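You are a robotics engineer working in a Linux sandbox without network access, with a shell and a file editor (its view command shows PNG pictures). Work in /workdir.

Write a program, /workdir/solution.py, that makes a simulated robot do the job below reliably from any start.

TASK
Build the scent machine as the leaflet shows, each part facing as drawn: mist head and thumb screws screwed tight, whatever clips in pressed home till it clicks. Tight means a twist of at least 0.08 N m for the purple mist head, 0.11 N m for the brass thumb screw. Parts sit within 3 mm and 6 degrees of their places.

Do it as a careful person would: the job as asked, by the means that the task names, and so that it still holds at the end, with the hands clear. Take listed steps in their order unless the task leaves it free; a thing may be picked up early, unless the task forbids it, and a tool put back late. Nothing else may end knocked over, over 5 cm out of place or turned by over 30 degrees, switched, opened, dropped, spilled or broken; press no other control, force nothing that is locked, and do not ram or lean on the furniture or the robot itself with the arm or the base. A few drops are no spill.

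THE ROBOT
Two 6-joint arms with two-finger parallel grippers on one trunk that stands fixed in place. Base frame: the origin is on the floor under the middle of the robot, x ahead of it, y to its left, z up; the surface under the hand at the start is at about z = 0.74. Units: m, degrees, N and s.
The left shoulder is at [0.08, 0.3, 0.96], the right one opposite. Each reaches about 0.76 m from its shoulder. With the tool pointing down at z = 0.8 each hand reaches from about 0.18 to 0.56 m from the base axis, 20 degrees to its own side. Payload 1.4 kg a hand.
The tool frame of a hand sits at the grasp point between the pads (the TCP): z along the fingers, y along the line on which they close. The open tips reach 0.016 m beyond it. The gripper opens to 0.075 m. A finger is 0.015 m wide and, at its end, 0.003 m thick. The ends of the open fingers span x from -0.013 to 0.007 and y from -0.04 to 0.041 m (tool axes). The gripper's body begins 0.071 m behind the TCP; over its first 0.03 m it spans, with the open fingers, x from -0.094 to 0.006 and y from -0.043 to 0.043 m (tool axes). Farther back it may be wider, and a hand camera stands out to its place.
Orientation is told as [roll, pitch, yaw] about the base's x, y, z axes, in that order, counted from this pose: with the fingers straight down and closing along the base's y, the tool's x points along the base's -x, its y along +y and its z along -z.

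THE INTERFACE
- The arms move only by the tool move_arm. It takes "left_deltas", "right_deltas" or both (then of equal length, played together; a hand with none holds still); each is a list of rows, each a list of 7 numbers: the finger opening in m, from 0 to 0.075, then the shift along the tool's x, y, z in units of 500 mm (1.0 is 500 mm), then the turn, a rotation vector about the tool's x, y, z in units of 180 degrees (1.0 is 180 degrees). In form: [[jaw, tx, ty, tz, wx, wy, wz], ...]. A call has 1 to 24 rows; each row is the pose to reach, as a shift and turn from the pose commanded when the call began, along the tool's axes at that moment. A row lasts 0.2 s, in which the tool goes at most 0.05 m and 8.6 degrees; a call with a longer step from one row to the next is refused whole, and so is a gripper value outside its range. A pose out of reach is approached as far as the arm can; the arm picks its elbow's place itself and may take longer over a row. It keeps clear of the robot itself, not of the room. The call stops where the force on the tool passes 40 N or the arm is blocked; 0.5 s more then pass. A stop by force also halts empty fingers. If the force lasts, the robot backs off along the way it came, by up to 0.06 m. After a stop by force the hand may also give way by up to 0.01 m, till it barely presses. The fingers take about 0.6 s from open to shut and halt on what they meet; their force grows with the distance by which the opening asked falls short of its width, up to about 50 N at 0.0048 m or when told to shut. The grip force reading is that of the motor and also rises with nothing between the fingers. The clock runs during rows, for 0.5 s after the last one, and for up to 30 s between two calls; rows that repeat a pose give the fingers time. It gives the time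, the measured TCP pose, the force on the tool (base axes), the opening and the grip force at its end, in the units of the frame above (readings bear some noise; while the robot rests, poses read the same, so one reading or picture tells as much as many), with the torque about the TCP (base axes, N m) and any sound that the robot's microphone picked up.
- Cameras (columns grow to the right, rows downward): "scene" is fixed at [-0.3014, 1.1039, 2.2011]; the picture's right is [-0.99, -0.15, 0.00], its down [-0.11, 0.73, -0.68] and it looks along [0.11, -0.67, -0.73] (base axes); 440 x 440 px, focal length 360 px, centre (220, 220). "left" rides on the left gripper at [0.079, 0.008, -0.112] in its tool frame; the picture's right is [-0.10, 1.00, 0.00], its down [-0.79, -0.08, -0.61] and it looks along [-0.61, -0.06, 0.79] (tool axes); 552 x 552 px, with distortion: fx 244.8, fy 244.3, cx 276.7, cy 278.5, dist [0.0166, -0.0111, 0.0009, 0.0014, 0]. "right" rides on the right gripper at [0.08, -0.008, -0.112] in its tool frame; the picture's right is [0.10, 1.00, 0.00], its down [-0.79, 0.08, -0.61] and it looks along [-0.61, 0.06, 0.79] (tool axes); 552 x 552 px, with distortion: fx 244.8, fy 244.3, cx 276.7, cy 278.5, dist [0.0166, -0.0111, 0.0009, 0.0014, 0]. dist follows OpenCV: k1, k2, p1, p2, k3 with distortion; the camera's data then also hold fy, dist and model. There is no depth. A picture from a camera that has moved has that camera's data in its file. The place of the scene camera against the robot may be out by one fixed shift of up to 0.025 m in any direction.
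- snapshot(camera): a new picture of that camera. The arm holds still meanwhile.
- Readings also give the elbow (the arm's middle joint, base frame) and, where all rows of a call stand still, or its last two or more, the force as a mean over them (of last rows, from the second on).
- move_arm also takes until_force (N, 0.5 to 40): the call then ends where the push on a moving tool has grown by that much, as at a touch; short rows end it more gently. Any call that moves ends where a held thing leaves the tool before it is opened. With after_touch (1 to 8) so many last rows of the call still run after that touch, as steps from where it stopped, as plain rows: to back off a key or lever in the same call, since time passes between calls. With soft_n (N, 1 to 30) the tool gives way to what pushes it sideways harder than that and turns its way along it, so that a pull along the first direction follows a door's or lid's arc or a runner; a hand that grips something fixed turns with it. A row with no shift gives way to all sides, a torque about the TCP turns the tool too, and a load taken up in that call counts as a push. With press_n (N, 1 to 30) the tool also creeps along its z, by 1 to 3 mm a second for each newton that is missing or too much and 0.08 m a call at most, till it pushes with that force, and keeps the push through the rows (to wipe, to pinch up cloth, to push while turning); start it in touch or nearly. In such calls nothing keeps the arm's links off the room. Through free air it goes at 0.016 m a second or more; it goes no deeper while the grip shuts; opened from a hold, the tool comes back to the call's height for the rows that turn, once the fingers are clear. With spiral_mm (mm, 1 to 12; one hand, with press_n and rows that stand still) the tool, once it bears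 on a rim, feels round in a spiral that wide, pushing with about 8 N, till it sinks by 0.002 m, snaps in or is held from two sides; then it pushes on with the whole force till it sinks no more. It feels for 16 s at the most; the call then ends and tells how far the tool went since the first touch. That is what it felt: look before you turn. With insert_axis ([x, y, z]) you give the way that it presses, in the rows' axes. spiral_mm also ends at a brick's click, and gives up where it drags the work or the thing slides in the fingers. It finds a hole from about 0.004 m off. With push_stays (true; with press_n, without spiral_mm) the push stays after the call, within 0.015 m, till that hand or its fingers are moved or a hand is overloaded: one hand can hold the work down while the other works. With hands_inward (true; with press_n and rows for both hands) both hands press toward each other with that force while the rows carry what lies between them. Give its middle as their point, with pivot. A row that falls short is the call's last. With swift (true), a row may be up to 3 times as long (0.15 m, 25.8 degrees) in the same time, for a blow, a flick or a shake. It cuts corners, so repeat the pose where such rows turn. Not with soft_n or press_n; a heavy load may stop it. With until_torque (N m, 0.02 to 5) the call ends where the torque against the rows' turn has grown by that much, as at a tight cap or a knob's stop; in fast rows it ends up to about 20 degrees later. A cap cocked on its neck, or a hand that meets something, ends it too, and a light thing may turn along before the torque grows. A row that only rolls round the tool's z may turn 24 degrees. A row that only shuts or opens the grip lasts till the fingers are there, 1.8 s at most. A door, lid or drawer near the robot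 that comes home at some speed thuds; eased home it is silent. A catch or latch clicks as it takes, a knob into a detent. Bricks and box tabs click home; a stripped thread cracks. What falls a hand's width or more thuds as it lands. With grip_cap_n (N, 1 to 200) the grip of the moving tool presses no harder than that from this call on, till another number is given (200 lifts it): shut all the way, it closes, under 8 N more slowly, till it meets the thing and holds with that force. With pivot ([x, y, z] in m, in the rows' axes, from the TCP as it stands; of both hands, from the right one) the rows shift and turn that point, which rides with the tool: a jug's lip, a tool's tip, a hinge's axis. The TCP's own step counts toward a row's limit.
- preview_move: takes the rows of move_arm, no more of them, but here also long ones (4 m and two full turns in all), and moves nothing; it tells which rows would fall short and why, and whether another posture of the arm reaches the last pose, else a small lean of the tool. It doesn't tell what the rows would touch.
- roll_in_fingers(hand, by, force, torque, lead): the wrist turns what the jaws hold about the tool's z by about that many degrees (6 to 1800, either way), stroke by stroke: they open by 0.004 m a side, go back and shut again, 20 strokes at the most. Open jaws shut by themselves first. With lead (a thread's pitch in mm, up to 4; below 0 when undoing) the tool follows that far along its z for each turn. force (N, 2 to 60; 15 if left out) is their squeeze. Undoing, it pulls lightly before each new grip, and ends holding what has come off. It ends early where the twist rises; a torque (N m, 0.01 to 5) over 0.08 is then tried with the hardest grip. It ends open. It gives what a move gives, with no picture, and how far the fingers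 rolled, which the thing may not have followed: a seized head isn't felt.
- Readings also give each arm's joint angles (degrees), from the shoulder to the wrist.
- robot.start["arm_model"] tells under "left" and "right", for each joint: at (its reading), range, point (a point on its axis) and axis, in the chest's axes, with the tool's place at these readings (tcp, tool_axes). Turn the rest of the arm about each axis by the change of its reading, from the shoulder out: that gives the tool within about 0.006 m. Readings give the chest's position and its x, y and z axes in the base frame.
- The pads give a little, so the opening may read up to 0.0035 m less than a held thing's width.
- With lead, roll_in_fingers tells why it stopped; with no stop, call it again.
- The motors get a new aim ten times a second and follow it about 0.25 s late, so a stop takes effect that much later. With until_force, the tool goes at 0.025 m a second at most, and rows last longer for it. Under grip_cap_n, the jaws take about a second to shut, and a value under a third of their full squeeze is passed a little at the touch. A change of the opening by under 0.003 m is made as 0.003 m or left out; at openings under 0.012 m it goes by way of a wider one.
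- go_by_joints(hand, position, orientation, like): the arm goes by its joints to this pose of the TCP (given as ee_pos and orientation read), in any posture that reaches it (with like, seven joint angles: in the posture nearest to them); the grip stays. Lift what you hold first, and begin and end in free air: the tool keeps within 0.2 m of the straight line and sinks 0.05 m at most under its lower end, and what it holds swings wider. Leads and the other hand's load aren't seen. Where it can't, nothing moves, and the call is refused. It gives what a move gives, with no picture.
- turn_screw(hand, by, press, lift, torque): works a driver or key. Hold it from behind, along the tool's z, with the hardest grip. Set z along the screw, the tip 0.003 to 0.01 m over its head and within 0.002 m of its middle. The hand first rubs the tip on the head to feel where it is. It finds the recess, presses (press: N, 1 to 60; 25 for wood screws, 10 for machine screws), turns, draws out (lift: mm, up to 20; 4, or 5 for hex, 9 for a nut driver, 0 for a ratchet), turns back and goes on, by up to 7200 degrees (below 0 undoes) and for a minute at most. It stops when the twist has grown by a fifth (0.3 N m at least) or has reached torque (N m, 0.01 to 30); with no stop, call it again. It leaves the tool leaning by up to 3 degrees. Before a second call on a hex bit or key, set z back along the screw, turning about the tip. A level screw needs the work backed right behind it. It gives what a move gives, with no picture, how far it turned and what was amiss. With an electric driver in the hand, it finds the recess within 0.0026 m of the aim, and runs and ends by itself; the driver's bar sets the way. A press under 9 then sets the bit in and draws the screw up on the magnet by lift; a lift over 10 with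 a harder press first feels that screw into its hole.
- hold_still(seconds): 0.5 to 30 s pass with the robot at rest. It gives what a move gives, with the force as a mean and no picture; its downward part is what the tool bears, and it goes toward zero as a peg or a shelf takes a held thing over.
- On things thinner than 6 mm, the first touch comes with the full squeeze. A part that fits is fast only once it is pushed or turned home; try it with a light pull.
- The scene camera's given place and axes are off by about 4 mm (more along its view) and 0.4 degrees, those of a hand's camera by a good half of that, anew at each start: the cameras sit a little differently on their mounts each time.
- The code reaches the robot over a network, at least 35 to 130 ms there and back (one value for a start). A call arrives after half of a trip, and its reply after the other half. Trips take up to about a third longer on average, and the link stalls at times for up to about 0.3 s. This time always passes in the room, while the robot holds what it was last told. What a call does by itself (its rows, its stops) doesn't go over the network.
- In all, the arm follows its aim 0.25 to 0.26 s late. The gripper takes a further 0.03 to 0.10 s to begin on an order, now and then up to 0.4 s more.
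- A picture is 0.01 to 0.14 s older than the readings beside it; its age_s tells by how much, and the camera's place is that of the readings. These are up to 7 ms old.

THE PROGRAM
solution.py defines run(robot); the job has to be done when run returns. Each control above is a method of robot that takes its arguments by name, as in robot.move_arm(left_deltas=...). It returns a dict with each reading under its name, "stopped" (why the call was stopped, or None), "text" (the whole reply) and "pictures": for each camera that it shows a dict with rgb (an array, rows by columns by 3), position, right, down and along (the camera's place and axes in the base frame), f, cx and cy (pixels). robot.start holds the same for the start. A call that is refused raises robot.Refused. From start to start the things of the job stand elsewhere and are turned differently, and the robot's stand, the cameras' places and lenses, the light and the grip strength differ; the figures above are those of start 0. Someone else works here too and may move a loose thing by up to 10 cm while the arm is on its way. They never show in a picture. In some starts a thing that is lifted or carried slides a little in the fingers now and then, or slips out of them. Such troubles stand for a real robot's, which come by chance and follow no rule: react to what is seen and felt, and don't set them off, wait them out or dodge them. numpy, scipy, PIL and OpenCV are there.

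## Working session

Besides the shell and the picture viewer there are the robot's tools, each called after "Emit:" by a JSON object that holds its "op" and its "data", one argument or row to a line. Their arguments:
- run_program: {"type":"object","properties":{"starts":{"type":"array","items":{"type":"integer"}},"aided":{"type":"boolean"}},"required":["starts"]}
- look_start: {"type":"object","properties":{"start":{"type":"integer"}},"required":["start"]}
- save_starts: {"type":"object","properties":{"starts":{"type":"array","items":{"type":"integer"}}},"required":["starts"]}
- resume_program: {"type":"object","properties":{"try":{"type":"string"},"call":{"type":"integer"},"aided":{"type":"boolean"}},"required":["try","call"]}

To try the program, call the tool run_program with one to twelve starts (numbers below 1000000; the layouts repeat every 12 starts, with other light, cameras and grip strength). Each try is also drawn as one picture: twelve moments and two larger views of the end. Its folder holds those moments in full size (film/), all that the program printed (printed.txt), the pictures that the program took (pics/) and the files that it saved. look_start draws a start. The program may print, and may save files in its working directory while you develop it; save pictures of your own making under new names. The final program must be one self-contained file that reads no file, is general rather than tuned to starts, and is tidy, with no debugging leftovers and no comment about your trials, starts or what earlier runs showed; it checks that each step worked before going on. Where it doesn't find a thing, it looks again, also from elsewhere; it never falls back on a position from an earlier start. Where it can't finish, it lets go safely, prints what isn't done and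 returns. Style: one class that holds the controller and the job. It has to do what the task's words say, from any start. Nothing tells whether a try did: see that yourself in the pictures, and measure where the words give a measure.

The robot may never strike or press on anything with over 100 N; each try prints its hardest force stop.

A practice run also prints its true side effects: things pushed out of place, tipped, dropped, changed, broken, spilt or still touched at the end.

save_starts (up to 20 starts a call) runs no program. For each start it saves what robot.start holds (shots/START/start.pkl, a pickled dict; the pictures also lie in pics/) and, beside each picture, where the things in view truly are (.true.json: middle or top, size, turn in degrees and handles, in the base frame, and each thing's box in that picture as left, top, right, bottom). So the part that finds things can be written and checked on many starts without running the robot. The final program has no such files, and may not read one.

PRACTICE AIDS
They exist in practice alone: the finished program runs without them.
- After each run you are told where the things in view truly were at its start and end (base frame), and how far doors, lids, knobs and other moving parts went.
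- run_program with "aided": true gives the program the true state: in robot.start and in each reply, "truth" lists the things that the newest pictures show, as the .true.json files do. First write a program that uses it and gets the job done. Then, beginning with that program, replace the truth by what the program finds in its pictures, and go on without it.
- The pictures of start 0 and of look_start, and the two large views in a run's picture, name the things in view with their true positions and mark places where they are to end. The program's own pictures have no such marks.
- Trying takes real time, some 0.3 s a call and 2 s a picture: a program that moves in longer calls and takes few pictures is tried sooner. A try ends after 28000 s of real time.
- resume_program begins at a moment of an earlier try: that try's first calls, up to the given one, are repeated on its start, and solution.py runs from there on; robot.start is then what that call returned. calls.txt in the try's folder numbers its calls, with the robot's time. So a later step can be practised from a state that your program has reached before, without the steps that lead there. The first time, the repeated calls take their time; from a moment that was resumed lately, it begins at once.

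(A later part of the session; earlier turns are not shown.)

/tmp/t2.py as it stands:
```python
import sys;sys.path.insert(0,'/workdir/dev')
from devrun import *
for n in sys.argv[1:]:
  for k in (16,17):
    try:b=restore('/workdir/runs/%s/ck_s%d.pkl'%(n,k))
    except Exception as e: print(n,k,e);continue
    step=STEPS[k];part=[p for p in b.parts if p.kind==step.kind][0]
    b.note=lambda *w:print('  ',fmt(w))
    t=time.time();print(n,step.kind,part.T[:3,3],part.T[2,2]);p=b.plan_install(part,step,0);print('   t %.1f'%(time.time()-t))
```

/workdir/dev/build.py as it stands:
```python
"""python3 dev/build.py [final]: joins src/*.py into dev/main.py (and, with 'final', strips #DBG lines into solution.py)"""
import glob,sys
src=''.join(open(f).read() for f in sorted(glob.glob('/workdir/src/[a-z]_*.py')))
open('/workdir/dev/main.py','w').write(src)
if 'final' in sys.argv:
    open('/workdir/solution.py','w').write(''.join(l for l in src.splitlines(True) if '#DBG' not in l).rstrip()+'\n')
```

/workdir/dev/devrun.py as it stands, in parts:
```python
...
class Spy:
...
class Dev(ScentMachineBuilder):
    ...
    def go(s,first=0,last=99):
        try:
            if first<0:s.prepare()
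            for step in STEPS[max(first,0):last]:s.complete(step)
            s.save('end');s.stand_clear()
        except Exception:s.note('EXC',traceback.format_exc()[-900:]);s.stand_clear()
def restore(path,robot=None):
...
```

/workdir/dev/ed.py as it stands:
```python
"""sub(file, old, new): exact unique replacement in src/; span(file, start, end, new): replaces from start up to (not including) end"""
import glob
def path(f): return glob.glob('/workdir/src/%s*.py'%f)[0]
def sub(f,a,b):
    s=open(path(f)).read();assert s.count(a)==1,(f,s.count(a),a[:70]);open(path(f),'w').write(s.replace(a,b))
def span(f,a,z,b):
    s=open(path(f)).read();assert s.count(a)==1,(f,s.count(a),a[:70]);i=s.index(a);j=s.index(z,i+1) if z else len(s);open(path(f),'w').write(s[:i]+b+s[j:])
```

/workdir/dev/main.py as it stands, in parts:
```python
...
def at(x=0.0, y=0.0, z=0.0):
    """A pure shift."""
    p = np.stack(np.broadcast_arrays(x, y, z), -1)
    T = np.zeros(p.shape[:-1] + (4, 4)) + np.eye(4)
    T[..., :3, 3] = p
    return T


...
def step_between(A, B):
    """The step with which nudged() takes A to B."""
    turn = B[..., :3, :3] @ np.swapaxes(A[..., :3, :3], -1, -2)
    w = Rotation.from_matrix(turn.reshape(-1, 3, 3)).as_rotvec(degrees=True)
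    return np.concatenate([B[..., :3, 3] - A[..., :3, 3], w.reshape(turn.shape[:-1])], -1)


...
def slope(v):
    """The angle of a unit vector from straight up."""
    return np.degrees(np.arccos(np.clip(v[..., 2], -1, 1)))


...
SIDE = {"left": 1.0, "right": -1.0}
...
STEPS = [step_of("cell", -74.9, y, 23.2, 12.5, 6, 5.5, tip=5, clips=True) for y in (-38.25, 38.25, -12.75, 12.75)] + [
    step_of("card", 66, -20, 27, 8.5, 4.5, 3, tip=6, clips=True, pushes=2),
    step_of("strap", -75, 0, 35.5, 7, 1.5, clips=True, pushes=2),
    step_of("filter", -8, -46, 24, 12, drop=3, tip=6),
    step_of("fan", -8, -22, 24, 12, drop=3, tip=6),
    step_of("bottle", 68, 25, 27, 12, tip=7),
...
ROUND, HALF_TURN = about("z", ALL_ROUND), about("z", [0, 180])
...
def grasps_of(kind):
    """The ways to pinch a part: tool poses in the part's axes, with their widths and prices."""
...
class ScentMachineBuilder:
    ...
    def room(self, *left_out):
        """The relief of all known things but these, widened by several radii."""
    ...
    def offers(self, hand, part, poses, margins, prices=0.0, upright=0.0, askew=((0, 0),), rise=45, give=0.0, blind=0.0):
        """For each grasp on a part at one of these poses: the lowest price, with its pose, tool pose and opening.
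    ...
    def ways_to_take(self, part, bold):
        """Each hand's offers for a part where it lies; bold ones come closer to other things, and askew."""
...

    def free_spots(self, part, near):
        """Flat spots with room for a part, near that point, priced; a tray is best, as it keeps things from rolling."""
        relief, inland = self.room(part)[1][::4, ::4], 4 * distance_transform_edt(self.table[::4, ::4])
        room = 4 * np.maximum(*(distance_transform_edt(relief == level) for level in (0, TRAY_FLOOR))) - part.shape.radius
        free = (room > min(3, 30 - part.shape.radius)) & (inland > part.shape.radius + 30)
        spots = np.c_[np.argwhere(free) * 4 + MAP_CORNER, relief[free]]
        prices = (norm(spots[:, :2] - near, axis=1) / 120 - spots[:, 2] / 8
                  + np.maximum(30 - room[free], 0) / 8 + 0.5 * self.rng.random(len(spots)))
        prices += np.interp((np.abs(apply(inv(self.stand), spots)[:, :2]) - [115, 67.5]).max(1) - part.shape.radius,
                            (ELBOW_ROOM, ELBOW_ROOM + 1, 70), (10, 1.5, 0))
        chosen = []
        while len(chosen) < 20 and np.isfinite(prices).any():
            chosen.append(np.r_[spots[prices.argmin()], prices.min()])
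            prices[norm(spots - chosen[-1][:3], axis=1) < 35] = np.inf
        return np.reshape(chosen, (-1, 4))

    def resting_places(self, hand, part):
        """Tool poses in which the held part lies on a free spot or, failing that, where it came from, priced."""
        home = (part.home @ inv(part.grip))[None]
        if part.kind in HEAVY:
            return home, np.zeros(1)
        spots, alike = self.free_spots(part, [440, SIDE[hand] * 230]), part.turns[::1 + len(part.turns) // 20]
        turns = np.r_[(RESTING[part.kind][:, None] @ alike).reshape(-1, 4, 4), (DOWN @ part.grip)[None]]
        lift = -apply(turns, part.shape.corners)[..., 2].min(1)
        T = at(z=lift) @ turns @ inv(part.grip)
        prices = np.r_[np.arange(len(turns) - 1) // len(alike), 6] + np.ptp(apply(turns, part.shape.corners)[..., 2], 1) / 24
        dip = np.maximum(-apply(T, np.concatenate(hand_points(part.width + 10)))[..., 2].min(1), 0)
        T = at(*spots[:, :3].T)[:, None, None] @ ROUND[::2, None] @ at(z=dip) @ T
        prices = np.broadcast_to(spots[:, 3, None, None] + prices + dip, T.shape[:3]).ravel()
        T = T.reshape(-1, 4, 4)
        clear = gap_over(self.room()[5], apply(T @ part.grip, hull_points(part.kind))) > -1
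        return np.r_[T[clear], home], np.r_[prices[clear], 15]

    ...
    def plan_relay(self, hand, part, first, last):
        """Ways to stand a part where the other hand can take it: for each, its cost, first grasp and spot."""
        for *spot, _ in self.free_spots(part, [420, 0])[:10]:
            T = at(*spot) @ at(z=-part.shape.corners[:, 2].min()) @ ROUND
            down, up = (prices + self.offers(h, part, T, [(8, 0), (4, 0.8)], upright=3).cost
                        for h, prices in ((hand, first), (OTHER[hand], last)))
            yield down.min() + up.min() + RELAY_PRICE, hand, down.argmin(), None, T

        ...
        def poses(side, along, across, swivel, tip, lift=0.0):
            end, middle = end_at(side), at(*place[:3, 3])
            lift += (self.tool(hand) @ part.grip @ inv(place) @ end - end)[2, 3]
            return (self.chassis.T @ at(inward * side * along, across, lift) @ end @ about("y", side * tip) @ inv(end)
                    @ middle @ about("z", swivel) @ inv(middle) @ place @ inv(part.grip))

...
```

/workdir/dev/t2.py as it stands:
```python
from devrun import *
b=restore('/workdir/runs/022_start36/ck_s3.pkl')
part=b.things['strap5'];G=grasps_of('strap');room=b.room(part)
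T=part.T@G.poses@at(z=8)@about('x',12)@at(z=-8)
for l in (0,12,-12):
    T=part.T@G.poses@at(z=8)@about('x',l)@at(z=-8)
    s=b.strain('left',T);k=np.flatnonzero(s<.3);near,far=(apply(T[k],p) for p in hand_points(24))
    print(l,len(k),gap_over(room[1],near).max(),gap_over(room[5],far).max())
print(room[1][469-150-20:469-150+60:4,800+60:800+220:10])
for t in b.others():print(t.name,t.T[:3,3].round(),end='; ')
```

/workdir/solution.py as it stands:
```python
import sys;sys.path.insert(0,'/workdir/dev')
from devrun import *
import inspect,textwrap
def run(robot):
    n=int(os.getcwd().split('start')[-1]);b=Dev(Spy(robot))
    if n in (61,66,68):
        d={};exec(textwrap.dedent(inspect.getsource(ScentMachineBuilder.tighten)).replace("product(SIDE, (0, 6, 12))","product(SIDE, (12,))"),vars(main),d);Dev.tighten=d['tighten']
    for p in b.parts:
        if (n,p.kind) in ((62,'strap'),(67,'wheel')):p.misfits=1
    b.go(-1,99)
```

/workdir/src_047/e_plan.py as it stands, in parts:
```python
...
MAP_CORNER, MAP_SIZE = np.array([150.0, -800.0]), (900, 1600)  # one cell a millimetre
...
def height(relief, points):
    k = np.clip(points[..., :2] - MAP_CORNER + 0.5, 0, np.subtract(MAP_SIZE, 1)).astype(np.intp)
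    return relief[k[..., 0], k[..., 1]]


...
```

```bash
cd /workdir; cat > /tmp/t3.py <<'EOF'
import sys;sys.path.insert(0,'/workdir/dev')
from devrun import *
for n in sys.argv[1:]:
    k=17
    b=restore('/workdir/runs/%s/ck_s%d.pkl'%(n,k))
    step=STEPS[k];part=[p for p in b.parts if p.kind==step.kind][0]
    print(n,'chassis',step_between(np.eye(4),b.chassis.T),'nozzle',part.T[:3,3],'place',(b.chassis.T@step.place)[:3,3])
    for kk,t in b.large.items():print(kk,step_between(np.eye(4),t.T)[[0,1,5]])
    g=grasps_of('nozzle');tilt=np.round(slope(-g.poses[:,:3,2]))*np.sign(g.poses[:,2,0]+1e-6)
    goals=(at(z=np.array([0,1]))[:,None]@b.chassis.T@step.place@part.turns).reshape(-1,4,4)
    def tab(o):return {t:round((o.cost+g.prices)[tilt==t].min(),1) for t in sorted(set(tilt)) if np.isfinite(o.cost[tilt==t].min())}
    for hand in SIDE:
        th=b.offers(hand,part,goals,[(4,0),(2,.5)],0,1,rise=step.rim+38);he=b.ways_to_take(part,False)[hand]
        for name,o in (('here',he),('there',th)):print(hand,name,tab(o))
    for *spot,p in b.free_spots(part,[420,0])[:12]:
        T = at(*spot) @ at(z=-part.shape.corners[:, 2].min()) @ ROUND
        print(np.array(spot),round(p,1),[tab(b.offers(h,part,T,[(8,0),(4,.8)],upright=3)) for h in SIDE])
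EOF
python3 /tmp/t3.py 047_start64 047_start61
```

```text
047_start64 chassis [418.8  -94.74   0.    -0.    -0.   -90.66] nozzle [533.37  81.28   9.75] place [ 443.01 -163.02   89.  ]
chassis [418.8  -94.74 -90.66]
cover [418.8  -94.74 -90.66]
fittings tray [ 541.26 -378.28  -90.19]
parts tray [544.83 235.55 -92.38]
leaflet [829.44  29.5  -88.  ]
left here {-30.0: 4.7, -20.0: 2.5, 0.0: 1.2, 10.0: 1.0, 20.0: 3.1}
left there {}
right here {}
right there {-30.0: 2.3, -20.0: 1.8, -10.0: 0.7, 0.0: 0.4, 10.0: 0.7, 20.0: 1.0, 30.0: 1.5, 40.0: 2.6}
[450. 156.   6.] 0.7 [{-20.0: 2.7, -10.0: 1.9, 0.0: 0.4, 10.0: 1.1, 20.0: 1.9, 30.0: 2.8}, {40.0: 7.3}]
[490. 160.   6.] 0.7 [{-20.0: 2.7, -10.0: 1.9, 0.0: 0.4, 10.0: 1.1, 20.0: 1.9, 30.0: 2.8}, {}]
[454. 192.   6.] 0.9 [{-20.0: 2.7, -10.0: 1.9, 0.0: 0.4, 10.0: 1.1, 20.0: 1.9, 30.0: 2.8, 40.0: 6.7}, {}]
[530. 156.   6.] 0.9 [{-20.0: 2.7, -10.0: 1.9, 0.0: 0.4, 10.0: 1.1, 20.0: 1.9, 30.0: 2.8}, {}]
[490. 196.   6.] 1.0 [{-20.0: 2.7, -10.0: 1.9, 0.0: 0.4, 10.0: 1.1, 20.0: 1.9, 30.0: 2.8}, {}]
[570. 164.   6.] 1.2 [{-20.0: 2.7, 0.0: 0.8, 10.0: 1.1, 20.0: 1.9, 30.0: 2.8}, {}]
[530. 200.   6.] 1.2 [{-20.0: 2.7, -10.0: 1.9, 0.0: 0.4, 10.0: 1.1, 20.0: 1.9, 30.0: 2.8}, {}]
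[462. 228.   6.] 1.2 [{-20.0: 2.7, -10.0: 1.9, 0.0: 0.4, 10.0: 1.1, 20.0: 1.9, 30.0: 2.8}, {}]
[574.  12.   0.] 1.3 [{30.0: 4.4}, {}]
[610. 152.   6.] 1.3 [{-20.0: 4.7, 20.0: 4.4, 30.0: 3.1}, {}]
[578. -24.   0.] 1.3 [{}, {30.0: 4.5}]
[502. 240.   6.] 1.4 [{-20.0: 2.7, -10.0: 1.9, 0.0: 0.4, 10.0: 1.1, 20.0: 1.9, 30.0: 2.8}, {}]
047_start61 chassis [432.37 -76.65   0.    -0.    -0.   -90.14] nozzle [502.05  86.81  11.46] place [ 457.2  -144.71   89.  ]
chassis [432.37 -76.65 -90.14]
cover [432.37 -76.65 -90.14]
fittings tray [ 551.4  -377.44  -90.4 ]
parts tray [555.6  230.65 -90.55]
leaflet [875.41 -45.27 -94.23]
left here {-50.0: 7.3, -40.0: 5.2, -30.0: 4.2, -20.0: 2.5, -10.0: 2.4, 0.0: 1.7, 10.0: 2.8}
left there {-30.0: 3.1}
right here {}
right there {-30.0: 2.3, -20.0: 1.8, -10.0: 0.7, 0.0: 0.4, 10.0: 0.7, 20.0: 1.0, 30.0: 1.5, 40.0: 2.6}
[474. 152.   6.] 0.6 [{-20.0: 2.7, -10.0: 1.9, 0.0: 0.4, 10.0: 1.1, 20.0: 1.9, 30.0: 2.8}, {}]
[514. 156.   6.] 0.8 [{-20.0: 2.7, -10.0: 1.9, 0.0: 0.4, 10.0: 1.1, 20.0: 1.9, 30.0: 2.8}, {}]
[490. 184.   6.] 0.9 [{-20.0: 2.7, -10.0: 1.9, 0.0: 0.4, 10.0: 1.1, 20.0: 1.9, 30.0: 2.8}, {}]
[554. 160.   6.] 1.0 [{-20.0: 2.7, -10.0: 1.9, 0.0: 0.4, 10.0: 1.1, 20.0: 1.9, 30.0: 2.8}, {}]
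[530. 188.   6.] 1.1 [{-20.0: 2.7, -10.0: 1.9, 0.0: 0.4, 10.0: 1.1, 20.0: 1.9, 30.0: 2.8}, {}]
[474. 216.   6.] 1.2 [{-20.0: 2.7, -10.0: 1.9, 0.0: 0.4, 10.0: 1.1, 20.0: 1.9, 30.0: 2.8}, {}]
[594. 156.   6.] 1.2 [{-20.0: 2.7, 10.0: 2.2, 20.0: 2.0, 30.0: 2.8}, {}]
[514. 228.   6.] 1.3 [{-20.0: 2.7, -10.0: 1.9, 0.0: 0.4, 10.0: 1.1, 20.0: 1.9, 30.0: 2.8}, {}]
[570. 192.   6.] 1.3 [{-20.0: 2.7, -10.0: 2.8, 0.0: 0.4, 10.0: 1.1, 20.0: 1.9, 30.0: 2.8}, {}]
[582.  -4.   0.] 1.4 [{}, {}]
[582.  40.   0.] 1.4 [{30.0: 5.3}, {}]
[550. 224.   6.] 1.5 [{-20.0: 2.7, -10.0: 1.9, 0.0: 0.4, 10.0: 1.1, 20.0: 1.9, 30.0: 2.8}, {}]
```

```bash
cd /workdir; cat > /tmp/t4.py <<'EOF'
import sys;sys.path.insert(0,'/workdir/dev')
from devrun import *
for n in sys.argv[1:]:
    k=17
    b=restore('/workdir/runs/%s/ck_s%d.pkl'%(n,k))
    step=STEPS[k];part=[p for p in b.parts if p.kind==step.kind][0]
    g=grasps_of('nozzle');rel=b.room(part)[1]
    print(n,'table x from',np.argwhere(b.table)[:,0].min()+MAP_CORNER[0])
    ys=np.arange(140,-101,-20);print('    ',' '.join('%9d'%y for y in ys))
    for x in range(300,580,30):
        row=[]
        for y in ys:
            z=float(height(rel,np.array([x,y,0.])))
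            T = at(x,y,z) @ at(z=-part.shape.corners[:, 2].min()) @ ROUND
            c=sum((b.offers(h,part,T,[(8,0),(4,.8)],upright=3).cost+g.prices).min() for h in SIDE)
            row.append('%3d:%5.1f'%(z,c) if np.isfinite(c) else '%3d:    -'%z)
        print(x,' ',' '.join(row))
EOF
python3 /tmp/t4.py 047_start64; grep -n "cover" src/b_shapes.py; sed -n 1,119p src/e_plan.py
```

```text
047_start64 table x from 340.0
           140       120       100        80        60        40        20         0       -20       -40       -60       -80      -100
300     0:  0.8   0:  0.8   0:  0.8   0:  0.8   0:  0.8   0:  0.8   0:  0.8   0:  0.8   0:  0.8   0:  0.8   0:  0.8   0:  0.8   0:  0.8
330     0:  0.8   0:  0.8   0:  0.8   0:  0.8   0:  0.8   0:  1.7   0:  1.5   0:  2.2   0:  2.2   0:  2.3   0:  3.1   0:  3.2   0:  3.6
360     0:  1.5   0:  0.8   0:  0.8   0:  0.8   0:  0.8   0:  2.0   3:  7.0  80:  0.8  80:  0.8  80:  0.8  80:  0.8  80:  0.8  80:  1.2
390     0:  8.4   0:  3.6   0:  2.4   0:  0.8   0:  0.8   0:  2.0   3:    -  80:  0.8  80:  0.8  80:  1.3  80:  2.3  80:  6.4  80:  6.5
420     6:  5.2   6:  2.6   0:  7.6   0:  1.3   0:  1.5   0:  3.4   3:    -  80:  0.8  80:  0.8  80:  1.1  80:  1.4  99:  2.0  99:  2.8
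450     6:  4.8   6:  5.1   0:    -   0:  3.3   0:  2.8   0:  6.3   3:    -  80:  1.0  80:  1.3  80:  3.1  80:  3.0  80:    -  80:  4.7
480     6:    -   6:    -   0:    -   0:  4.5   0:  3.6   0:    -   3:    -  80:  2.6  80:  2.7  80:  3.9  80:  5.1  80:    -  80:    -
510     6:    -   6:    -   0:    -   0:    -   0:  4.9   0:    -   0:    -   0:    -   0:    -   0:    -   0:    -   0:    -   0:    -
540     6:    -   6:    -   0:    -   0:    -   0:    -   0:    -   0:  8.3   0:  7.4   0:  8.7   0:    -   0:    -   0:    -   0:    -
570     6:    -   6:    -   0:    -   0:    -   0:    -   0:    -   0:    -   0:  8.9   0: 10.4   0:    -   0:    -   0:    -   0:    -
38:def cover_pieces():
49:    "cover": solid(cover_pieces(), 2),
73:COVER_TO_TRAY = at(y=-69)  # the kit comes with the cover on the back half of the parts tray
75:HEAVY = "chassis", "cover"
# ---------------------------------------------------------------- room for the gripper

MAP_CORNER, MAP_SIZE = np.array([150.0, -800.0]), (900, 1600)  # one cell a millimetre


def relief_of(things):
    """The height of the highest thing over each spot of the table."""
    relief = np.zeros(MAP_SIZE, "u1")
    for thing in things:
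        layer, slices = np.zeros_like(relief), []
        for piece in thing.shape.pieces:
            rings = apply(thing.T, piece.corners)
            if np.ptp(rings[..., 2], axis=1).max() > 2 or norm(np.ptp(rings.mean(1), axis=0)[:2]) > 2:
                rings = np.linspace(rings, np.roll(rings, 1, 1), 12)
                rings = np.linspace(rings[:, 0], rings[:, 1], 24)
            corners = rings.reshape(-1, 3)
            top = corners[:, 2].max()
            for z in top - 2 * np.unique((top - corners[:, 2]) // 2):
                slices.append((z, z - piece.depth, corners[corners[:, 2] > z - 2.01, :2]))
        for _, z, corners in sorted(slices, key=lambda s: s[0]):
            outline = cv2.convexHull(np.round(8 * (corners - MAP_CORNER)[:, ::-1]).astype("i4"))
            cv2.fillConvexPoly(layer, outline, int(np.clip(round(z), 0, 255)), shift=3)
        relief = np.maximum(relief, layer)
    return relief


def widened(relief, radius):
    """A relief whose heights reach that much farther sideways, or less far if the radius is below 0."""
    kernel = cv2.getStructuringElement(cv2.MORPH_ELLIPSE, (2 * abs(radius) + 1,) * 2)
    return (cv2.dilate if radius > 0 else cv2.erode)(relief, kernel)


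def height(relief, points):
    k = np.clip(points[..., :2] - MAP_CORNER + 0.5, 0, np.subtract(MAP_SIZE, 1)).astype(np.intp)
    return relief[k[..., 0], k[..., 1]]


def gap_over(relief, points):
    """How far the lowest of each set of points stays above a relief."""
    return (points[..., 2] - height(relief, points)).min(-1)


@lru_cache
def hull_points(kind):
    return skin(SHAPES[kind].pieces, min(SHAPES[kind].radius / 3.5, 14))


def unrest(ground, kind, T):
    """By how much a part at each pose would hover over the ground or stick in it."""
    points = apply(T, hull_points(kind))
    return np.maximum(gap_over(ground.wide, points) - 1.5, 0) + np.maximum(-gap_over(ground.narrow, points) - 1.5, 0)


def oddness(kind, T):
    """How unusual it is for a part to lie at T."""
    up = T[2, :3]
    square = [np.abs(SYMMETRY[kind][:, :3, :3] @ turn[2, :3] - up).max(1).min() < 0.1 for turn in RESTING[kind]]
    tumbled = 0.1 - 0.07 * any(square) + (kind in ("bottle", "pump", "nozzle")) * (0.1 + 0.3 * (up[2] < -0.5))
    return tumbled * (not square[0]) + 0.25 * (T[2, 3] > 70)


@lru_cache
def hand_skin():
    """Points on the shut gripper, near its tips and farther back; a fourth number tells which finger each is on."""
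    tips, shanks = finger_pieces(0, 3), finger_pieces(0)
    near = skin(tips, 3.5)
    far = skin([piece for piece in shanks if piece.corners[..., 2].max() < -8], 9)
    body = skin(HAND_BODY, 16)
    return (np.c_[near, np.where(near[:, 1] < 0, -1, 1)],
            np.r_[np.c_[far, np.sign(far[:, 1])], np.c_[body, np.zeros(len(body))]])


def hand_points(jaw, every=1):
    """The two sets of points on the gripper, for an opening or for each of several."""
    half = np.asarray(jaw, float)[..., None, None] / 2
    return [points[::every, :3] + points[::every, 3:] * half * [0, 1, 0] for points in hand_skin()]


def crowding(room, T, jaw, give=0.0):
    """A price for how tightly the gripper is hemmed in at each pose; infinite where it collides.

    give: by how much the fingertips may be aimed into what lies under them, as the arm is soft.
    """
    price, jaw = np.full(len(T), np.inf), np.broadcast_to(jaw, len(T))
    left = np.flatnonzero(gap_over(room[1], apply(T, hand_points(jaw, 9)[0])) > -give)
    near, far = (apply(T[left], points) for points in hand_points(jaw[left]))
    for fine, coarse, gap, cost in ((1, 5, 0.5 - give, 3), (1, 5, 0.5, 1.5), (3, 8, 0.5, 0.5), (6, 12, 0.5, 0)):
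        free = (gap_over(room[fine], near) >= gap) & (gap_over(room[coarse], far) >= coarse / 2)
        left, near, far = left[free], near[free], far[free]
        price[left] = cost
    return price


def hands_apart(relative, jaw, other_jaw):
    """The gap between a gripper and another one at each of these poses relative to it."""
    points = apply(relative, np.concatenate(hand_points(other_jaw, 3), -2))
    folded = points.copy()
    folded[..., 1] = np.abs(points[..., 1]) - np.asarray(jaw)[..., None] / 2
    depth = depth_in(ONE_FINGER, folded) + np.clip(-0.15 * (points[..., 2] + 10), 0, 8)
    return -np.maximum(depth, depth_in(BODY, points) + 10).max(-1)


def stepped(A, B, shift, turn):
    """Poses along the straight way from A to B, at most that far and that many degrees apart."""
    distance, angle = apart(A, B)
    count = int(max(distance / shift, angle / turn)) + 1
    return nudged(A, np.outer(np.arange(1, count + 1) / count, step_between(A, B)))


def thinned(path, shift, turn):
    """As few poses of a dense path as keep the steps within these limits."""
    distance, angle = apart(path[:-1], path[1:])
    progress = np.r_[0, np.cumsum(np.maximum(distance / shift, angle / turn))]
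    marks = np.linspace(0, progress[-1], int(progress[-1]) + 2)[1:]
    k = np.clip(np.searchsorted(progress, marks), 1, len(path) - 1)
    share = (marks - progress[k - 1]) / np.maximum(progress[k] - progress[k - 1], 1e-9)
    return nudged(path[k - 1], share[:, None] * step_between(path[k - 1], path[k]))
```

```bash
cd /workdir; cat src/n_see.py src/p_survey.py
```

```text
    # ------------------------------------------------------------ looking

    def others(self, *left_out):
        """All things whose place is known, but for these."""
        return [t for t in (*self.large.values(), *self.parts) if t.T is not None and all(t is not u for u in left_out)]

    def snap(self, hand):
        picture = self.robot.snapshot(camera=hand)["pictures"][hand]
        gain = table_gain(picture["rgb"])
        if gain is not None:
            self.gain[hand] = gain
        view = make_view(picture, self.gain[hand], self.tool(hand) @ self.mount[hand])
        view.hand, view.q, view.jaw = hand, self.joints(hand), self.opening(hand)
        for holder, part in self.held.items():
            if part:
                part.T = self.tool(holder) @ part.grip
                if holder != hand:
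                    view.screens = [SimpleNamespace(shape=solid(finger_pieces(part.width), 20), T=self.tool(holder))]
        return view

    def mask_fingers(self, view):
        view.free &= 1 - outline_mask(view, finger_pieces(view.jaw), view.T @ inv(self.mount[view.hand]), 2)

    def fit_mount(self, hand, views):
        """Finds how the camera truly sits on the hand, from the outline of the open fingers."""
        for view in views:
            view.T = self.mount[hand]
        pairs = [(view, solid(finger_pieces(view.jaw, 4)), np.eye(4), []) for view in views]
        for _, shape, _, _ in pairs:
            shape.sharp[:] = False
        fits = [fit_edges(pairs, at(*start), spread(2, 0.25), (6, 4, 3, 2, 1.5, 1.5), np.eye(4))
                for start in ((0, 0, 0), (2, 2, 0), (2, -2, 0), (-2, 2, 0), (-2, -2, 0))]
        best = max(fits, key=lambda fit: fit.support)
        self.mount[hand] = inv(best.T) @ self.mount[hand]
        self.note("mount", hand, best.support, step_between(np.eye(4), best.T))  #DBG

    def place_cameras(self, views):
        for view in views:
            view.T = true_pose(view.hand, self.errors[view.hand], view.q) @ self.mount[view.hand]

    def sight(self, thing, view, T, doubt):
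        """Fits a large thing, believed within about doubt mm of T, in a single view."""
        starts, reaches = [T], (3, 2, 2, 1.5)
        if doubt > 3:
            cov = spread([0.7, 0.7, 0.35], [0.06, 0.06, 0.14]) * doubt ** 2
            tried, scores = climb(partial(likeness, [view], thing.shape), np.array([T] * 4), cov, self.rng, 6)
            starts = tried[np.argsort(-scores)[:2]] if doubt > 10 else [T, tried[scores.argmax()]]
            reaches = (9, 7, 5, 4, 3, 2, 1.5)
        pairs, prior = [(view, thing.shape, np.eye(4), self.others(thing))], spread(doubt, doubt / 5)
        fits = [fit_edges(pairs, start, prior, reaches, T) for start in starts]
        if doubt > 3 and self.table is not None and max(fit.support for fit in fits) < 0.7:
            fits += [fit_edges(pairs, start, prior, (4, 3, 2, 2, 1.5), T)
                     for start in lined_up(view, thing.shape, T, 2 * cov, self.others(thing), self.rng)]
        fit = max(fits, key=lambda fit: fit.support)
        cov = 2 * inv(fit.information + 1e-4 * np.eye(6)) + carried(spread(0.7, 0.12), view.T, T[:3, 3])
        return SimpleNamespace(thing=thing, hand=view.hand, q=view.q, T=fit.T, seen=inv(view.T) @ fit.T, cov=cov,
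                               support=fit.support, count=fit.count)

    def showing(self, thing, T, views):
        """The views that show much of a thing at T, the best first."""
        points = apply(T, thing.shape.points[::7])
        share = [in_sight(v, points, self.others(thing)).mean() for v in views]
        merit = [s / norm(v.T[:3, 3] - T[:3, 3]) for s, v in zip(share, views)]
        return [views[k] for k in np.argsort(merit)[::-1] if share[k] > 0.3]

    def find_large(self, thing, views, doubt):
        """Searches the table for the chassis, the cover, the leaflet or a tray; tells whether it was found."""
        x, y, yaw = (a.ravel() for a in np.mgrid[320:760:25, -540:541:25, -180:180 if thing.kind == "chassis" else 0:15])
        T = at(x + 350 * (thing.kind == "leaflet"), y, TRAY_FLOOR * (thing.kind == "cover")) @ about("z", yaw)
        rest = [without(view, self.others(thing)) for view in views]
        scores, starts = likeness(rest[::2], thing.shape, T), []
        if thing.kind == "fittings tray" and self.cover.T is not None:
            scores[apart(T, self.cover.T)[0] < 200] = -1
        for _ in range(3):
            starts.append(T[scores.argmax()])
            scores[apart(T, starts[-1])[0] < 120] = -1
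        score = partial(likeness, rest, thing.shape)
        starts, scores = climb(score, np.array(starts), spread([14, 14, 0], [0, 0, 7]), self.rng, 6)
        if thing.kind == "leaflet":
            thing.T = starts[scores.argmax()] if scores.max() > 0.25 else None
            return thing.T is not None
        turns = about("z", np.arange(0, 360, 90 if "tray" in thing.kind else 180))
        best, thing.T = 0.0, None

        def try_out(poses, doubt):
            nonlocal best
            shown = self.showing(thing, poses[0], views)[:4]
            for T in poses:
                fits = [self.sight(thing, view, T, doubt) for view in shown]
                merits = [fit.count * max(fit.support - 0.45, 0) for fit in fits]
                self.note("large", thing.kind, T[:2, 3], np.array([f.support for f in fits]), sum(merits))  #DBG
                if sum(merits) > best:
                    best, thing.T = sum(merits), levelled(fits[np.argmax(merits)].T, T[2, 3])

        for start in starts[scores > 0.7 * scores.max()]:
            try_out(start @ turns, doubt)
        if thing.kind == "parts tray" and self.cover.T is not None:
            try_out([levelled(self.cover.T @ COVER_TO_TRAY, 0)], doubt)
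        if thing.T is not None:
            try_out(thing.T @ turns, doubt / 2)
        return thing.T is not None

    def calibrate_arms(self, views):
        """Finds the large things, and from them how far the arms' readings are off."""
        def take(marks, doubt):
            found = [self.sight(t, view, t.T, doubt) for t in marks for view in self.showing(t, t.T, views)]
            self.note("sight", np.array([s.support for s in found]))  #DBG
            return [s for s in found if s.support > max(0.5, 0.72 * max(s.support for s in found))]

        sightings = []
        for thing in self.large.values():
            doubt = 7 if sightings else 20
            if self.find_large(thing, views, doubt) and thing.kind in LANDMARKS:
                sightings += take([thing], doubt)
                if sightings:
                    self.errors = calibrate(self.errors, sightings, self.mount)
                    self.place_cameras(views)
        self.marks = [thing for thing in self.others() if thing.kind in LANDMARKS]
        sightings = take(self.marks, 2)
        if sightings:
            self.errors = calibrate(self.errors, sightings, self.mount)
            self.place_cameras(views)
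        for view in views:
            self.anchor(view)

    def ground(self, *left_out):
        """What loose parts may rest on."""
        relief = relief_of(t for t in self.others(*left_out) if t.kind != "leaflet")
        return SimpleNamespace(relief=relief, wide=widened(relief, 2), narrow=widened(relief, -3))

    def find_table(self, views):
        """Outlines the table top."""
        points = np.stack(np.broadcast_arrays(*np.mgrid[200:900:10, -780:781:10], 0), -1)
        votes, weights = 0.0, 0.4
        for view in views:
            pixels = project(view, points)[0]
            weight = pick_pixels(view.free, pixels)
            votes += weight * colour_table()[pick_pixels(view.codes, pixels), COLOUR_INDEX["table"]]
            weights += weight
        top = cv2.morphologyEx((votes / weights > 0.5).astype("u1"), cv2.MORPH_OPEN, np.ones((3, 3)))
        corners = np.concatenate([points[top > 0]] + [apply(t.T, t.shape.corners) for t in self.marks])
        self.table = np.zeros(MAP_SIZE, "u1")
        cv2.fillConvexPoly(self.table, cv2.convexHull((corners[:, :2] - MAP_CORNER)[:, ::-1].astype("i4")), 1)

    def seeing(self, point, views, part, count=5):
        """The nearest views that have a point in sight."""
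        others = self.others(part)
        around = point + np.array([(0, 0, 4), (12, 0, 4), (-12, 0, 4), (0, 12, 4), (0, -12, 4)])
        views = sorted(views, key=lambda view: norm(view.T[:3, 3] - point))
        return list(islice((view for view in views if in_sight(view, around, others).mean() > 0.5), count))

    def judge(self, part, views, T, cov, prior=None):
        """Fits a part's edges, starting at T, and rates the result by edges and colours together."""
        others = [t for t in self.others(part) if apart(t.T, T)[0] < t.shape.radius + 150]
        pairs = [(view, part.shape, np.eye(4), others) for view in views]
        fit = fit_edges(pairs, T, cov, prior=prior, slack=0.2 if views[0].T is views[-1].T else 0.8)
        fit.likeness = likeness(views, part.shape, fit.T[None], others)[0]
        fit.merit = fit.support + min(0.6 * fit.likeness, 0.6 * fit.support + 0.1)
        return fit

    def refit(self, part, views, T, cov):
        """The best of several fits of a part that is believed at T with this covariance."""
        def surprise(poses):
            off = step_between(T, poses)
            return 0.006 * (off @ inv(cov) * off).sum(-1)

        coloured = climb(lambda poses: likeness(views, part.shape, poses) - surprise(poses),
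                         np.array([T] * 3), cov, self.rng, 6)[0]
        drawn = nudged(T, self.rng.multivariate_normal(np.zeros(6), cov, 6))
        fits = [self.judge(part, views, start, cov, T) for start in (T, *coloured, *drawn)]
        return max(fits, key=lambda fit: fit.merit - surprise(fit.T))

    def fit_about(self, part, views, point, ground):
        """The resting pose in which a part best explains what the views show around a point of its colour."""
        def score(T):
            return likeness(views, part.shape, T) - 0.03 * unrest(ground, part.kind, T)

        def best_of(turns, count, cov, rounds):
            turns = np.repeat(turns, 1 + 300 // len(turns), 0)
            within = self.rng.normal(size=(len(turns), 3)) * (1 + 0.3 * np.abs(part.shape.corners).max(0))
            T = at(*point) @ turns @ at(*(within - colour_middle(part.shape)).T)
            for _ in range(2):
                T = at(*np.outer(-ray / ray[2], np.clip(gap_over(ground.narrow, apply(T, hull)), -25, 25))) @ T
            return climb(score, T[np.argsort(-score(T))[:count]], cov, self.rng, rounds, 20)

        def tried(T, cov):
            fit = self.judge(part, views, T, cov)
            fit.merit -= 0.03 * unrest(ground, part.kind, fit.T)
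            fit.rank = fit.merit - oddness(part.kind, fit.T)
            return fit

        ray = unit(np.sum([unit(view.T[:3, 3] - point) for view in views], 0) + [0, 0, 0.3])
        hull, yaws, far = hull_points(part.kind), about("z", np.arange(0, 360, 10)), 1 + part.shape.radius / 8
        square = [best_of(yaws @ turn, 4, spread([far, far, 1], [0, 0, 10]), 5) for turn in RESTING[part.kind]]
        top = max(scores.max() for _, scores in square)
        if top < 0.06:
            return None
        turns = nudged(np.eye(4), np.c_[np.zeros((900, 3)), Rotation.random(900, self.rng).as_rotvec(True)])
        T, scores = best_of(turns, 8, spread([4, 4, 3], 14), 4)
        T = np.r_[T, [poses[scores.argmax()] for poses, scores in square]]
        T, scores = climb(score, T, spread(2, 8), self.rng, 5, 24)
        flat, free = spread([3, 3, 1.5], [1, 1, 8]), spread([3, 3, 2], 8)
        fits = [tried(T[k], free) for k in np.argsort(-scores)[:4]]
        fits += [tried(poses[k], flat) for n, (poses, scores) in enumerate(square)
                 for k in np.argsort(-scores)[:2] if scores[k] > 0.6 * top or n == 0]
        if part.kind == "nozzle":
            fits.append(tried(at(*point[:2], height(ground.narrow, point) + 9.5), flat))
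        best = max(fits, key=lambda fit: fit.rank)
        if best.merit > 0.4:
            starts = nudged(best.T, np.outer([0, 0, 0, 90, 180, 270], [0, 0, 0, 0, 0, 1]))
            starts = np.r_[starts[3:], at(z=[-4, -8, -12]) @ best.T,
                           climb(score, starts, spread([far, far, 2], [3, 3, 8]), self.rng, 6, 30)[0]]
            fits += [tried(T, spread([3, 3, 2], 5)) for T in starts]
        return max(fits, key=lambda fit: fit.rank)

    def search(self, parts, views, ruled_out):
        """Searches the views for parts whose place is not known, the most striking colours first."""
        grid = np.stack(np.mgrid[260:820:4, -700:700:4], -1)
        ground = self.ground()
        heights = height(ground.narrow, grid)[..., None] + np.array([7.0, 18, 31, 43])
        points = np.stack(np.broadcast_arrays(grid[..., :1], grid[..., 1:], heights), -1).astype("f4")
        inside = height(widened(self.table, 6), grid)[..., None]
        boards = [t for t in self.others() if t.kind == "leaflet"]
        views = [without(view, boards) for view in views]
        bulky, spots = [t for t in self.others() if t.kind in HEAVY], []
        for view in views:
            pixels, depth = project(view, points)
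            spots.append((pixel_index(view.free, pixels), (1e5 / np.maximum(depth, 200) ** 2).astype("f2"),
                          np.float32(0.3) + np.float32(0.7) * without(view, bulky).free))
        for kind in sorted({part.kind for part in parts}, key=list(SHAPES).index):
            wanted, colour = [part for part in parts if part.kind == kind], main_colour(SHAPES[kind])
            rest = [without(view, self.others(), CONFUSED.get(colour, [colour])) for view in views]
            votes, weights = 0.0, 1.0
            for view, (k, weight, open_ground) in zip(rest, spots):
                weight = weight * view.free.take(k)
                votes, weights = votes + weight * (signs_of(kind, view) * open_ground).take(k), weights + weight
            blur = 0.3 if kind == "nozzle" else min(SHAPES[kind].radius / 20, 1.5)
            votes = cv2.GaussianBlur((votes / weights).astype("f4"), (0, 0), blur) * inside
            found, ground = [], self.ground()
            for _ in range(len(wanted) + 11):
                k = np.unravel_index(votes.argmax(), votes.shape)
                if votes[k] < 0.04 or sum(fit.merit > SURE for fit in found) >= len(wanted):
                    break
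                point, shown, vote = points[k].astype(float), self.seeing(points[k], rest, wanted[0]), votes[k]
                self.note("vote", votes[k])  #DBG
                votes[norm(grid - point[:2], axis=-1) < 18] = 0
                fit = self.fit_about(wanted[0], shown, point, ground) if shown else None
                self.note("spot", kind, point, len(shown), fit and (fit.T[:3, 3], round(fit.support, 2), round(fit.likeness, 2)))  #DBG
                known = [other.T for other in found] + [T for what, T in ruled_out if what == kind]
                if fit and fit.merit > POSSIBLE and all(apart(fit.T, T)[0] > 10 for T in known):
                    fit.T, fit.rank = right_way_up(kind, shown, fit.T), fit.rank + vote / 2
                    found.append(fit)
                    near = (norm(grid - fit.T[:2, 3], axis=-1) < 70) & (fit.merit > LIKELY)
                    near[near] = (depth_in(SHAPES[kind], apply(inv(fit.T), points[near])) > -8).any(-1)
                    votes[near] = 0
                    if len(wanted) > 1 and fit.merit > LIKELY:
                        rest = [without(view, [SimpleNamespace(shape=SHAPES[kind], T=fit.T)]) for view in rest]
            for part, fit in zip(wanted, sorted(found, key=lambda fit: -fit.rank)):
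                part.T, part.merit = fit.T, fit.merit
                part.fit = fit  #DBG

    def anchor(self, view):
        """Corrects a view's pose by the things that stand still; gives the correction."""
        tool = view.T @ inv(self.mount[view.hand])
        pairs = [(view, t.shape, inv(tool) @ t.T, self.others(t)) for t in self.marks]
        fit = fit_edges(pairs, tool, spread(1.2, 0.25), (4, 3, 2, 1.5))
        correction = tool @ inv(fit.T) if fit.support > 0.45 and fit.count > 80 else np.eye(4)
        view.T = correction @ view.T
        self.note("anchor", view.hand, fit.support, fit.count, step_between(tool, correction @ tool))  #DBG
        return correction

    def note(self, *words):  #DBG
        pass  #DBG
    def picture(self, *words):  #DBG
        pass  #DBG
    def save(self, *words):  #DBG
        pass  #DBG
    def true(self, *words):  #DBG
        pass  #DBG


    # ------------------------------------------------------------ finding things

    def overview(self, lift):
        """Pictures of the whole table from well above it."""
        views = []
        for hand in SIDE:
            for x, y, z, yaw, pitch in OVERVIEW:
                self.travel(hand, hand_pose(hand, x, y, z + lift, yaw, pitch), JAW_OPEN)
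                views.append(self.snap(hand))
        return views

    def sweep(self, spots, earlier=()):
        """Close views of many spots on the table, from other sides than the earlier ones."""
        views = []
        for side in sorted(SIDE, key=self.parked.get):
            for x, y in sorted((s for s in spots if (s[1] > 0) == (side == "left")), key=lambda s: (abs(s[1]), s[0])):
                point = np.array([x, y, 0.0])
                point[2] = 10 + height(self.room()[1], point)
                if height(self.table, point) and point[2] < 130:
                    near = [view for view in (*earlier, *views) if norm(view.point - point) < 200]
                    for view in self.look_at(point, near, 175):
                        view.point = point
                        views.append(view)
        return views

    def take_stock(self):
        """Finds the large things, calibrates the arms on them and finds the parts."""
        for hand in SIDE:
            self.parked[hand] = self.go_to(hand, parking_pose(hand))
        views = self.overview(0)
        for hand in SIDE:
            self.fit_mount(hand, [view for view in views if view.hand == hand][::2])
        for lift in (25, -15, None):
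            self.place_cameras(views)
            for view in views:
                self.mask_fingers(view)
            self.calibrate_arms(views)
            if len(self.marks) == len(LANDMARKS) and self.cover.T is not None or lift is None:
                break
            views += self.overview(lift)
        if self.chassis.T is None or self.cover.T is None:
            raise Trouble("the chassis or the cover is not to be seen")
        self.find_table(views)
        close = self.sweep(WHOLE_TABLE)
        self.marks = [thing for thing in self.marks if thing is not self.chassis]
        self.views = views + close  #DBG
        self.save("stock")  #DBG
        self.hunt(self.parts, views, close, SURE)
        if any(part.T is None for part in self.parts):
            close += self.sweep(np.add(WHOLE_TABLE, (-30, 65)), close)
            self.hunt(self.parts, views, close, SURE)

    def hunt(self, parts, views, close, sure):
        """Searches for those parts that are missing, and adds close views of each find that is not that sure."""
        ruled_out = []
        for _ in range(3):
            missing = [part for part in parts if part.T is None]
            if missing and (views or close):
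                self.search(missing, [*views, *close], ruled_out)
            doubtful = [(part, part.T) for part in missing if part.T is not None and part.merit < sure]
            for part, T in doubtful:
                close += self.examine(part)
                ruled_out += [(part.kind, T)] * (part.T is None)
            if not doubtful:
                return

    def examine(self, part):
        """Takes close views of a part from several sides and gives them; forgets its pose if it is not there."""
        views, point = [], apply(part.T, colour_middle(part.shape)[None])[0]
        for _ in range(4 if part.kind == "bridge" else 2):
            for view in self.look_at(point, views, 150, part):
                view.point = point
                views.append(view)
        if not views:
            part.T = None
            return views
        colour, ground = main_colour(part.shape), self.ground(part)
        rest = [without(view, self.others(part), CONFUSED.get(colour, [colour])) for view in views]
        fits = [self.refit(part, views, part.T, spread([3, 3, 1.5], 4)), self.fit_about(part, rest, point, ground)]
        self.note("examine", part.kind, [(round(f.merit, 2), round(f.support, 2), step_between(part.T, f.T)) for f in fits if f])  #DBG
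        fit = fits[1] if fits[1] and fits[1].rank > fits[0].merit - oddness(part.kind, fits[0].T) - 0.04 else fits[0]
        plain = [without(view, self.others(part)) for view in views] if colour == "brown" else views
        fit.T = right_way_up(part.kind, plain, fit.T, part.T[:3, 2])
        for view in views: self.picture(view, part, fit.T, "examine")  #DBG
        part.merit = fit.merit - 0.1 * min(sum(apart(fit.T, T)[0] < 10 for T in part.tries), 3)
        part.T = fit.T if part.merit > LIKELY else None
        return views

    def locate(self, part):
        """Makes sure where a loose part is, searching ever farther afield if it is not where it was."""
        rounds, views = [WHOLE_TABLE, np.add(WHOLE_TABLE, (-30, 65))], []
        if part.T is not None:
            ring = apply(about("z", np.arange(0, 360, 60)), np.array([[100.0, 0, 0]]))[:, 0]
            rounds = [[], (part.T[:3, 3] + ring)[:, :2]] + rounds
            views += self.examine(part)
        for spots in rounds:
            if part.T is None:
                views += self.sweep(spots, views)
                self.hunt([part], [], views, np.inf)
        if part.T is None:
            part.tries = []
            raise Trouble("the %s is not to be found" % part.kind)
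        part.turns = SYMMETRY[part.kind]
        if part.kind in LOOK_ALIKE and part.T[2, 2] > 0.9:
            part.turns = part.turns[part.turns[:, 2, 2] > 0.9]

    def move_machine(self, T):
        """Notes where the chassis is, with all that is in it."""
        for thing in (self.chassis, self.cover, *self.parts):
            if thing.place is not None:
                thing.T = None if T is None else T @ thing.place

    def base(self):
        """What shows best where the machine is."""
        return self.chassis if self.cover.place is None else self.cover

    def locate_large(self, thing):
        """Makes sure where the chassis or the cover is, and searches the table for it if it has been moved."""
        last, views = thing.T, []
        for _ in range(2):
            views += self.look_at(last[:3, 3] + [0, 0, 0.7 * thing.shape.corners[:, 2].max()], views, 230, thing)
        seen = max((self.sight(thing, view, last, 7) for view in views), key=lambda s: s.support, default=None)
        self.note("large", thing.kind, seen and (seen.support, step_between(last, seen.T)))  #DBG
        if seen and seen.support > 0.55:
            thing.T = seen.T
        else:
            views += self.overview(20)
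            for view in views:
                self.mask_fingers(view)
            if thing.place is not None:
                self.move_machine(None)
            if not self.find_large(thing, views, 10):
                thing.T = last
        if thing.place is not None:
            self.move_machine(levelled(thing.T @ inv(thing.place), 0))
        self.machine_known |= thing is self.base()

    def register(self, hand, doubt=1.0):
        """A view from where the hand is, by which the machine's place is set as this arm finds it."""
        view, base = self.view_from(hand), self.base()
        seen = self.sight(base, view, base.T, doubt)
        for wider in (6, 12):
            if seen.support < 0.55:
                seen = max(seen, self.sight(base, view, base.T, wider), key=lambda seen: seen.support)
        self.note("register", doubt, seen.support, seen.count, step_between(base.T, seen.T))  #DBG
        if seen.support < 0.49:
            self.picture(view, base, seen.T, "lost")  #DBG
            self.machine_known = False
            raise Trouble("the machine is not where it was")
        level = levelled(seen.T, base.T[2, 3])
        self.drift[hand], view.T = (level @ inv(seen.T) @ T for T in (self.drift[hand], view.T))
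        self.move_machine(level @ inv(base.place))
        return view
```

```bash
cd /workdir/dev; cat > /tmp/e.py <<'EOF'
from ed import *
sub('q','''def free_spots(self, part, near):
        """Flat spots with room for a part, near that point, priced; a tray is best, as it keeps things from rolling."""''','''def free_spots(self, part, near, within):
        """Flat spots with room for a part, about that near a point, priced; a tray is best, as nothing rolls off it."""''')
sub('q','norm(spots[:, :2] - near, axis=1) / 120','norm(spots[:, :2] - near, axis=1) / within')
sub('q','self.free_spots(part, [440, SIDE[hand] * 230])','self.free_spots(part, [440, SIDE[hand] * 230], 120)')
sub('r','self.free_spots(part, [420, 0])','self.free_spots(part, [370, 0], 25)')
EOF
PYTHONPATH=. python3 /tmp/e.py; cd ..; python3 dev/build.py; python3 /tmp/t2.py 047_start64 047_start61 047_start60 047_start67 | grep -A1 nozzle
```

```text
047_start64 nozzle [533.37  81.28   9.75] 0.9991747298624186
   plan nozzle 3.64  left [390.  68.] 22 [-1.5  0.   8. ] tilts 2.33 0.00 z 89.00 [inf, 21.0, inf, inf, 3.6, 4.5, 14.0, 5.9, inf, 11.9, inf, 7.8, inf, 10.7]
   t 2.1
--
047_start61 nozzle [502.05  86.81  11.46] 0.9999797799965272
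   plan nozzle 5.64  left [402.  76.] 22 [-1.5  0.   8. ] tilts 0.36 0.00 z 89.00 [7.9, 21.7, inf, inf, inf, 5.6, inf, 8.3, inf, 13.0, 17.4, inf, inf, inf]
   t 2.1
--
047_start60 nozzle [403.53 340.22  10.82] 0.9998815001539073
   plan nozzle 3.89  left [414. 108.] 22 [-1.5  0.   8. ] tilts 0.88 0.00 z 89.00 [6.1, 20.5, inf, inf, 3.9, 6.3, 5.9, inf, inf, inf, 7.1, 7.4, inf, inf]
   t 2.0
--
047_start67 nozzle [398.03 273.08  10.16] 0.9997351072155904
   plan nozzle 3.26  left [] 22 [5.86 0.   8.7 ] tilts 18.70 20.00 z 89.00 [3.3, 21.0, inf, inf]
   t 0.5
```

```bash
cd /workdir; cat > solution.py <<'EOF'
import sys;sys.path.insert(0,'/workdir/dev')
from devrun import *
def run(robot):
    Dev(Spy(robot)).go(-1,99)
    import resource;open('log.txt','a').write('RSS %d MB\n'%(resource.getrusage(0).ru_maxrss/1024))
EOF
free -m; df -h /workdir | tail -1; du -sh runs
```

```text
               total        used        free      shared  buff/cache   available
Mem:            3984         387        3382          13         461        3597
Swap:              0           0           0
/dev/vda        252G  8.6G   73G  11% /
6.9G	runs
```

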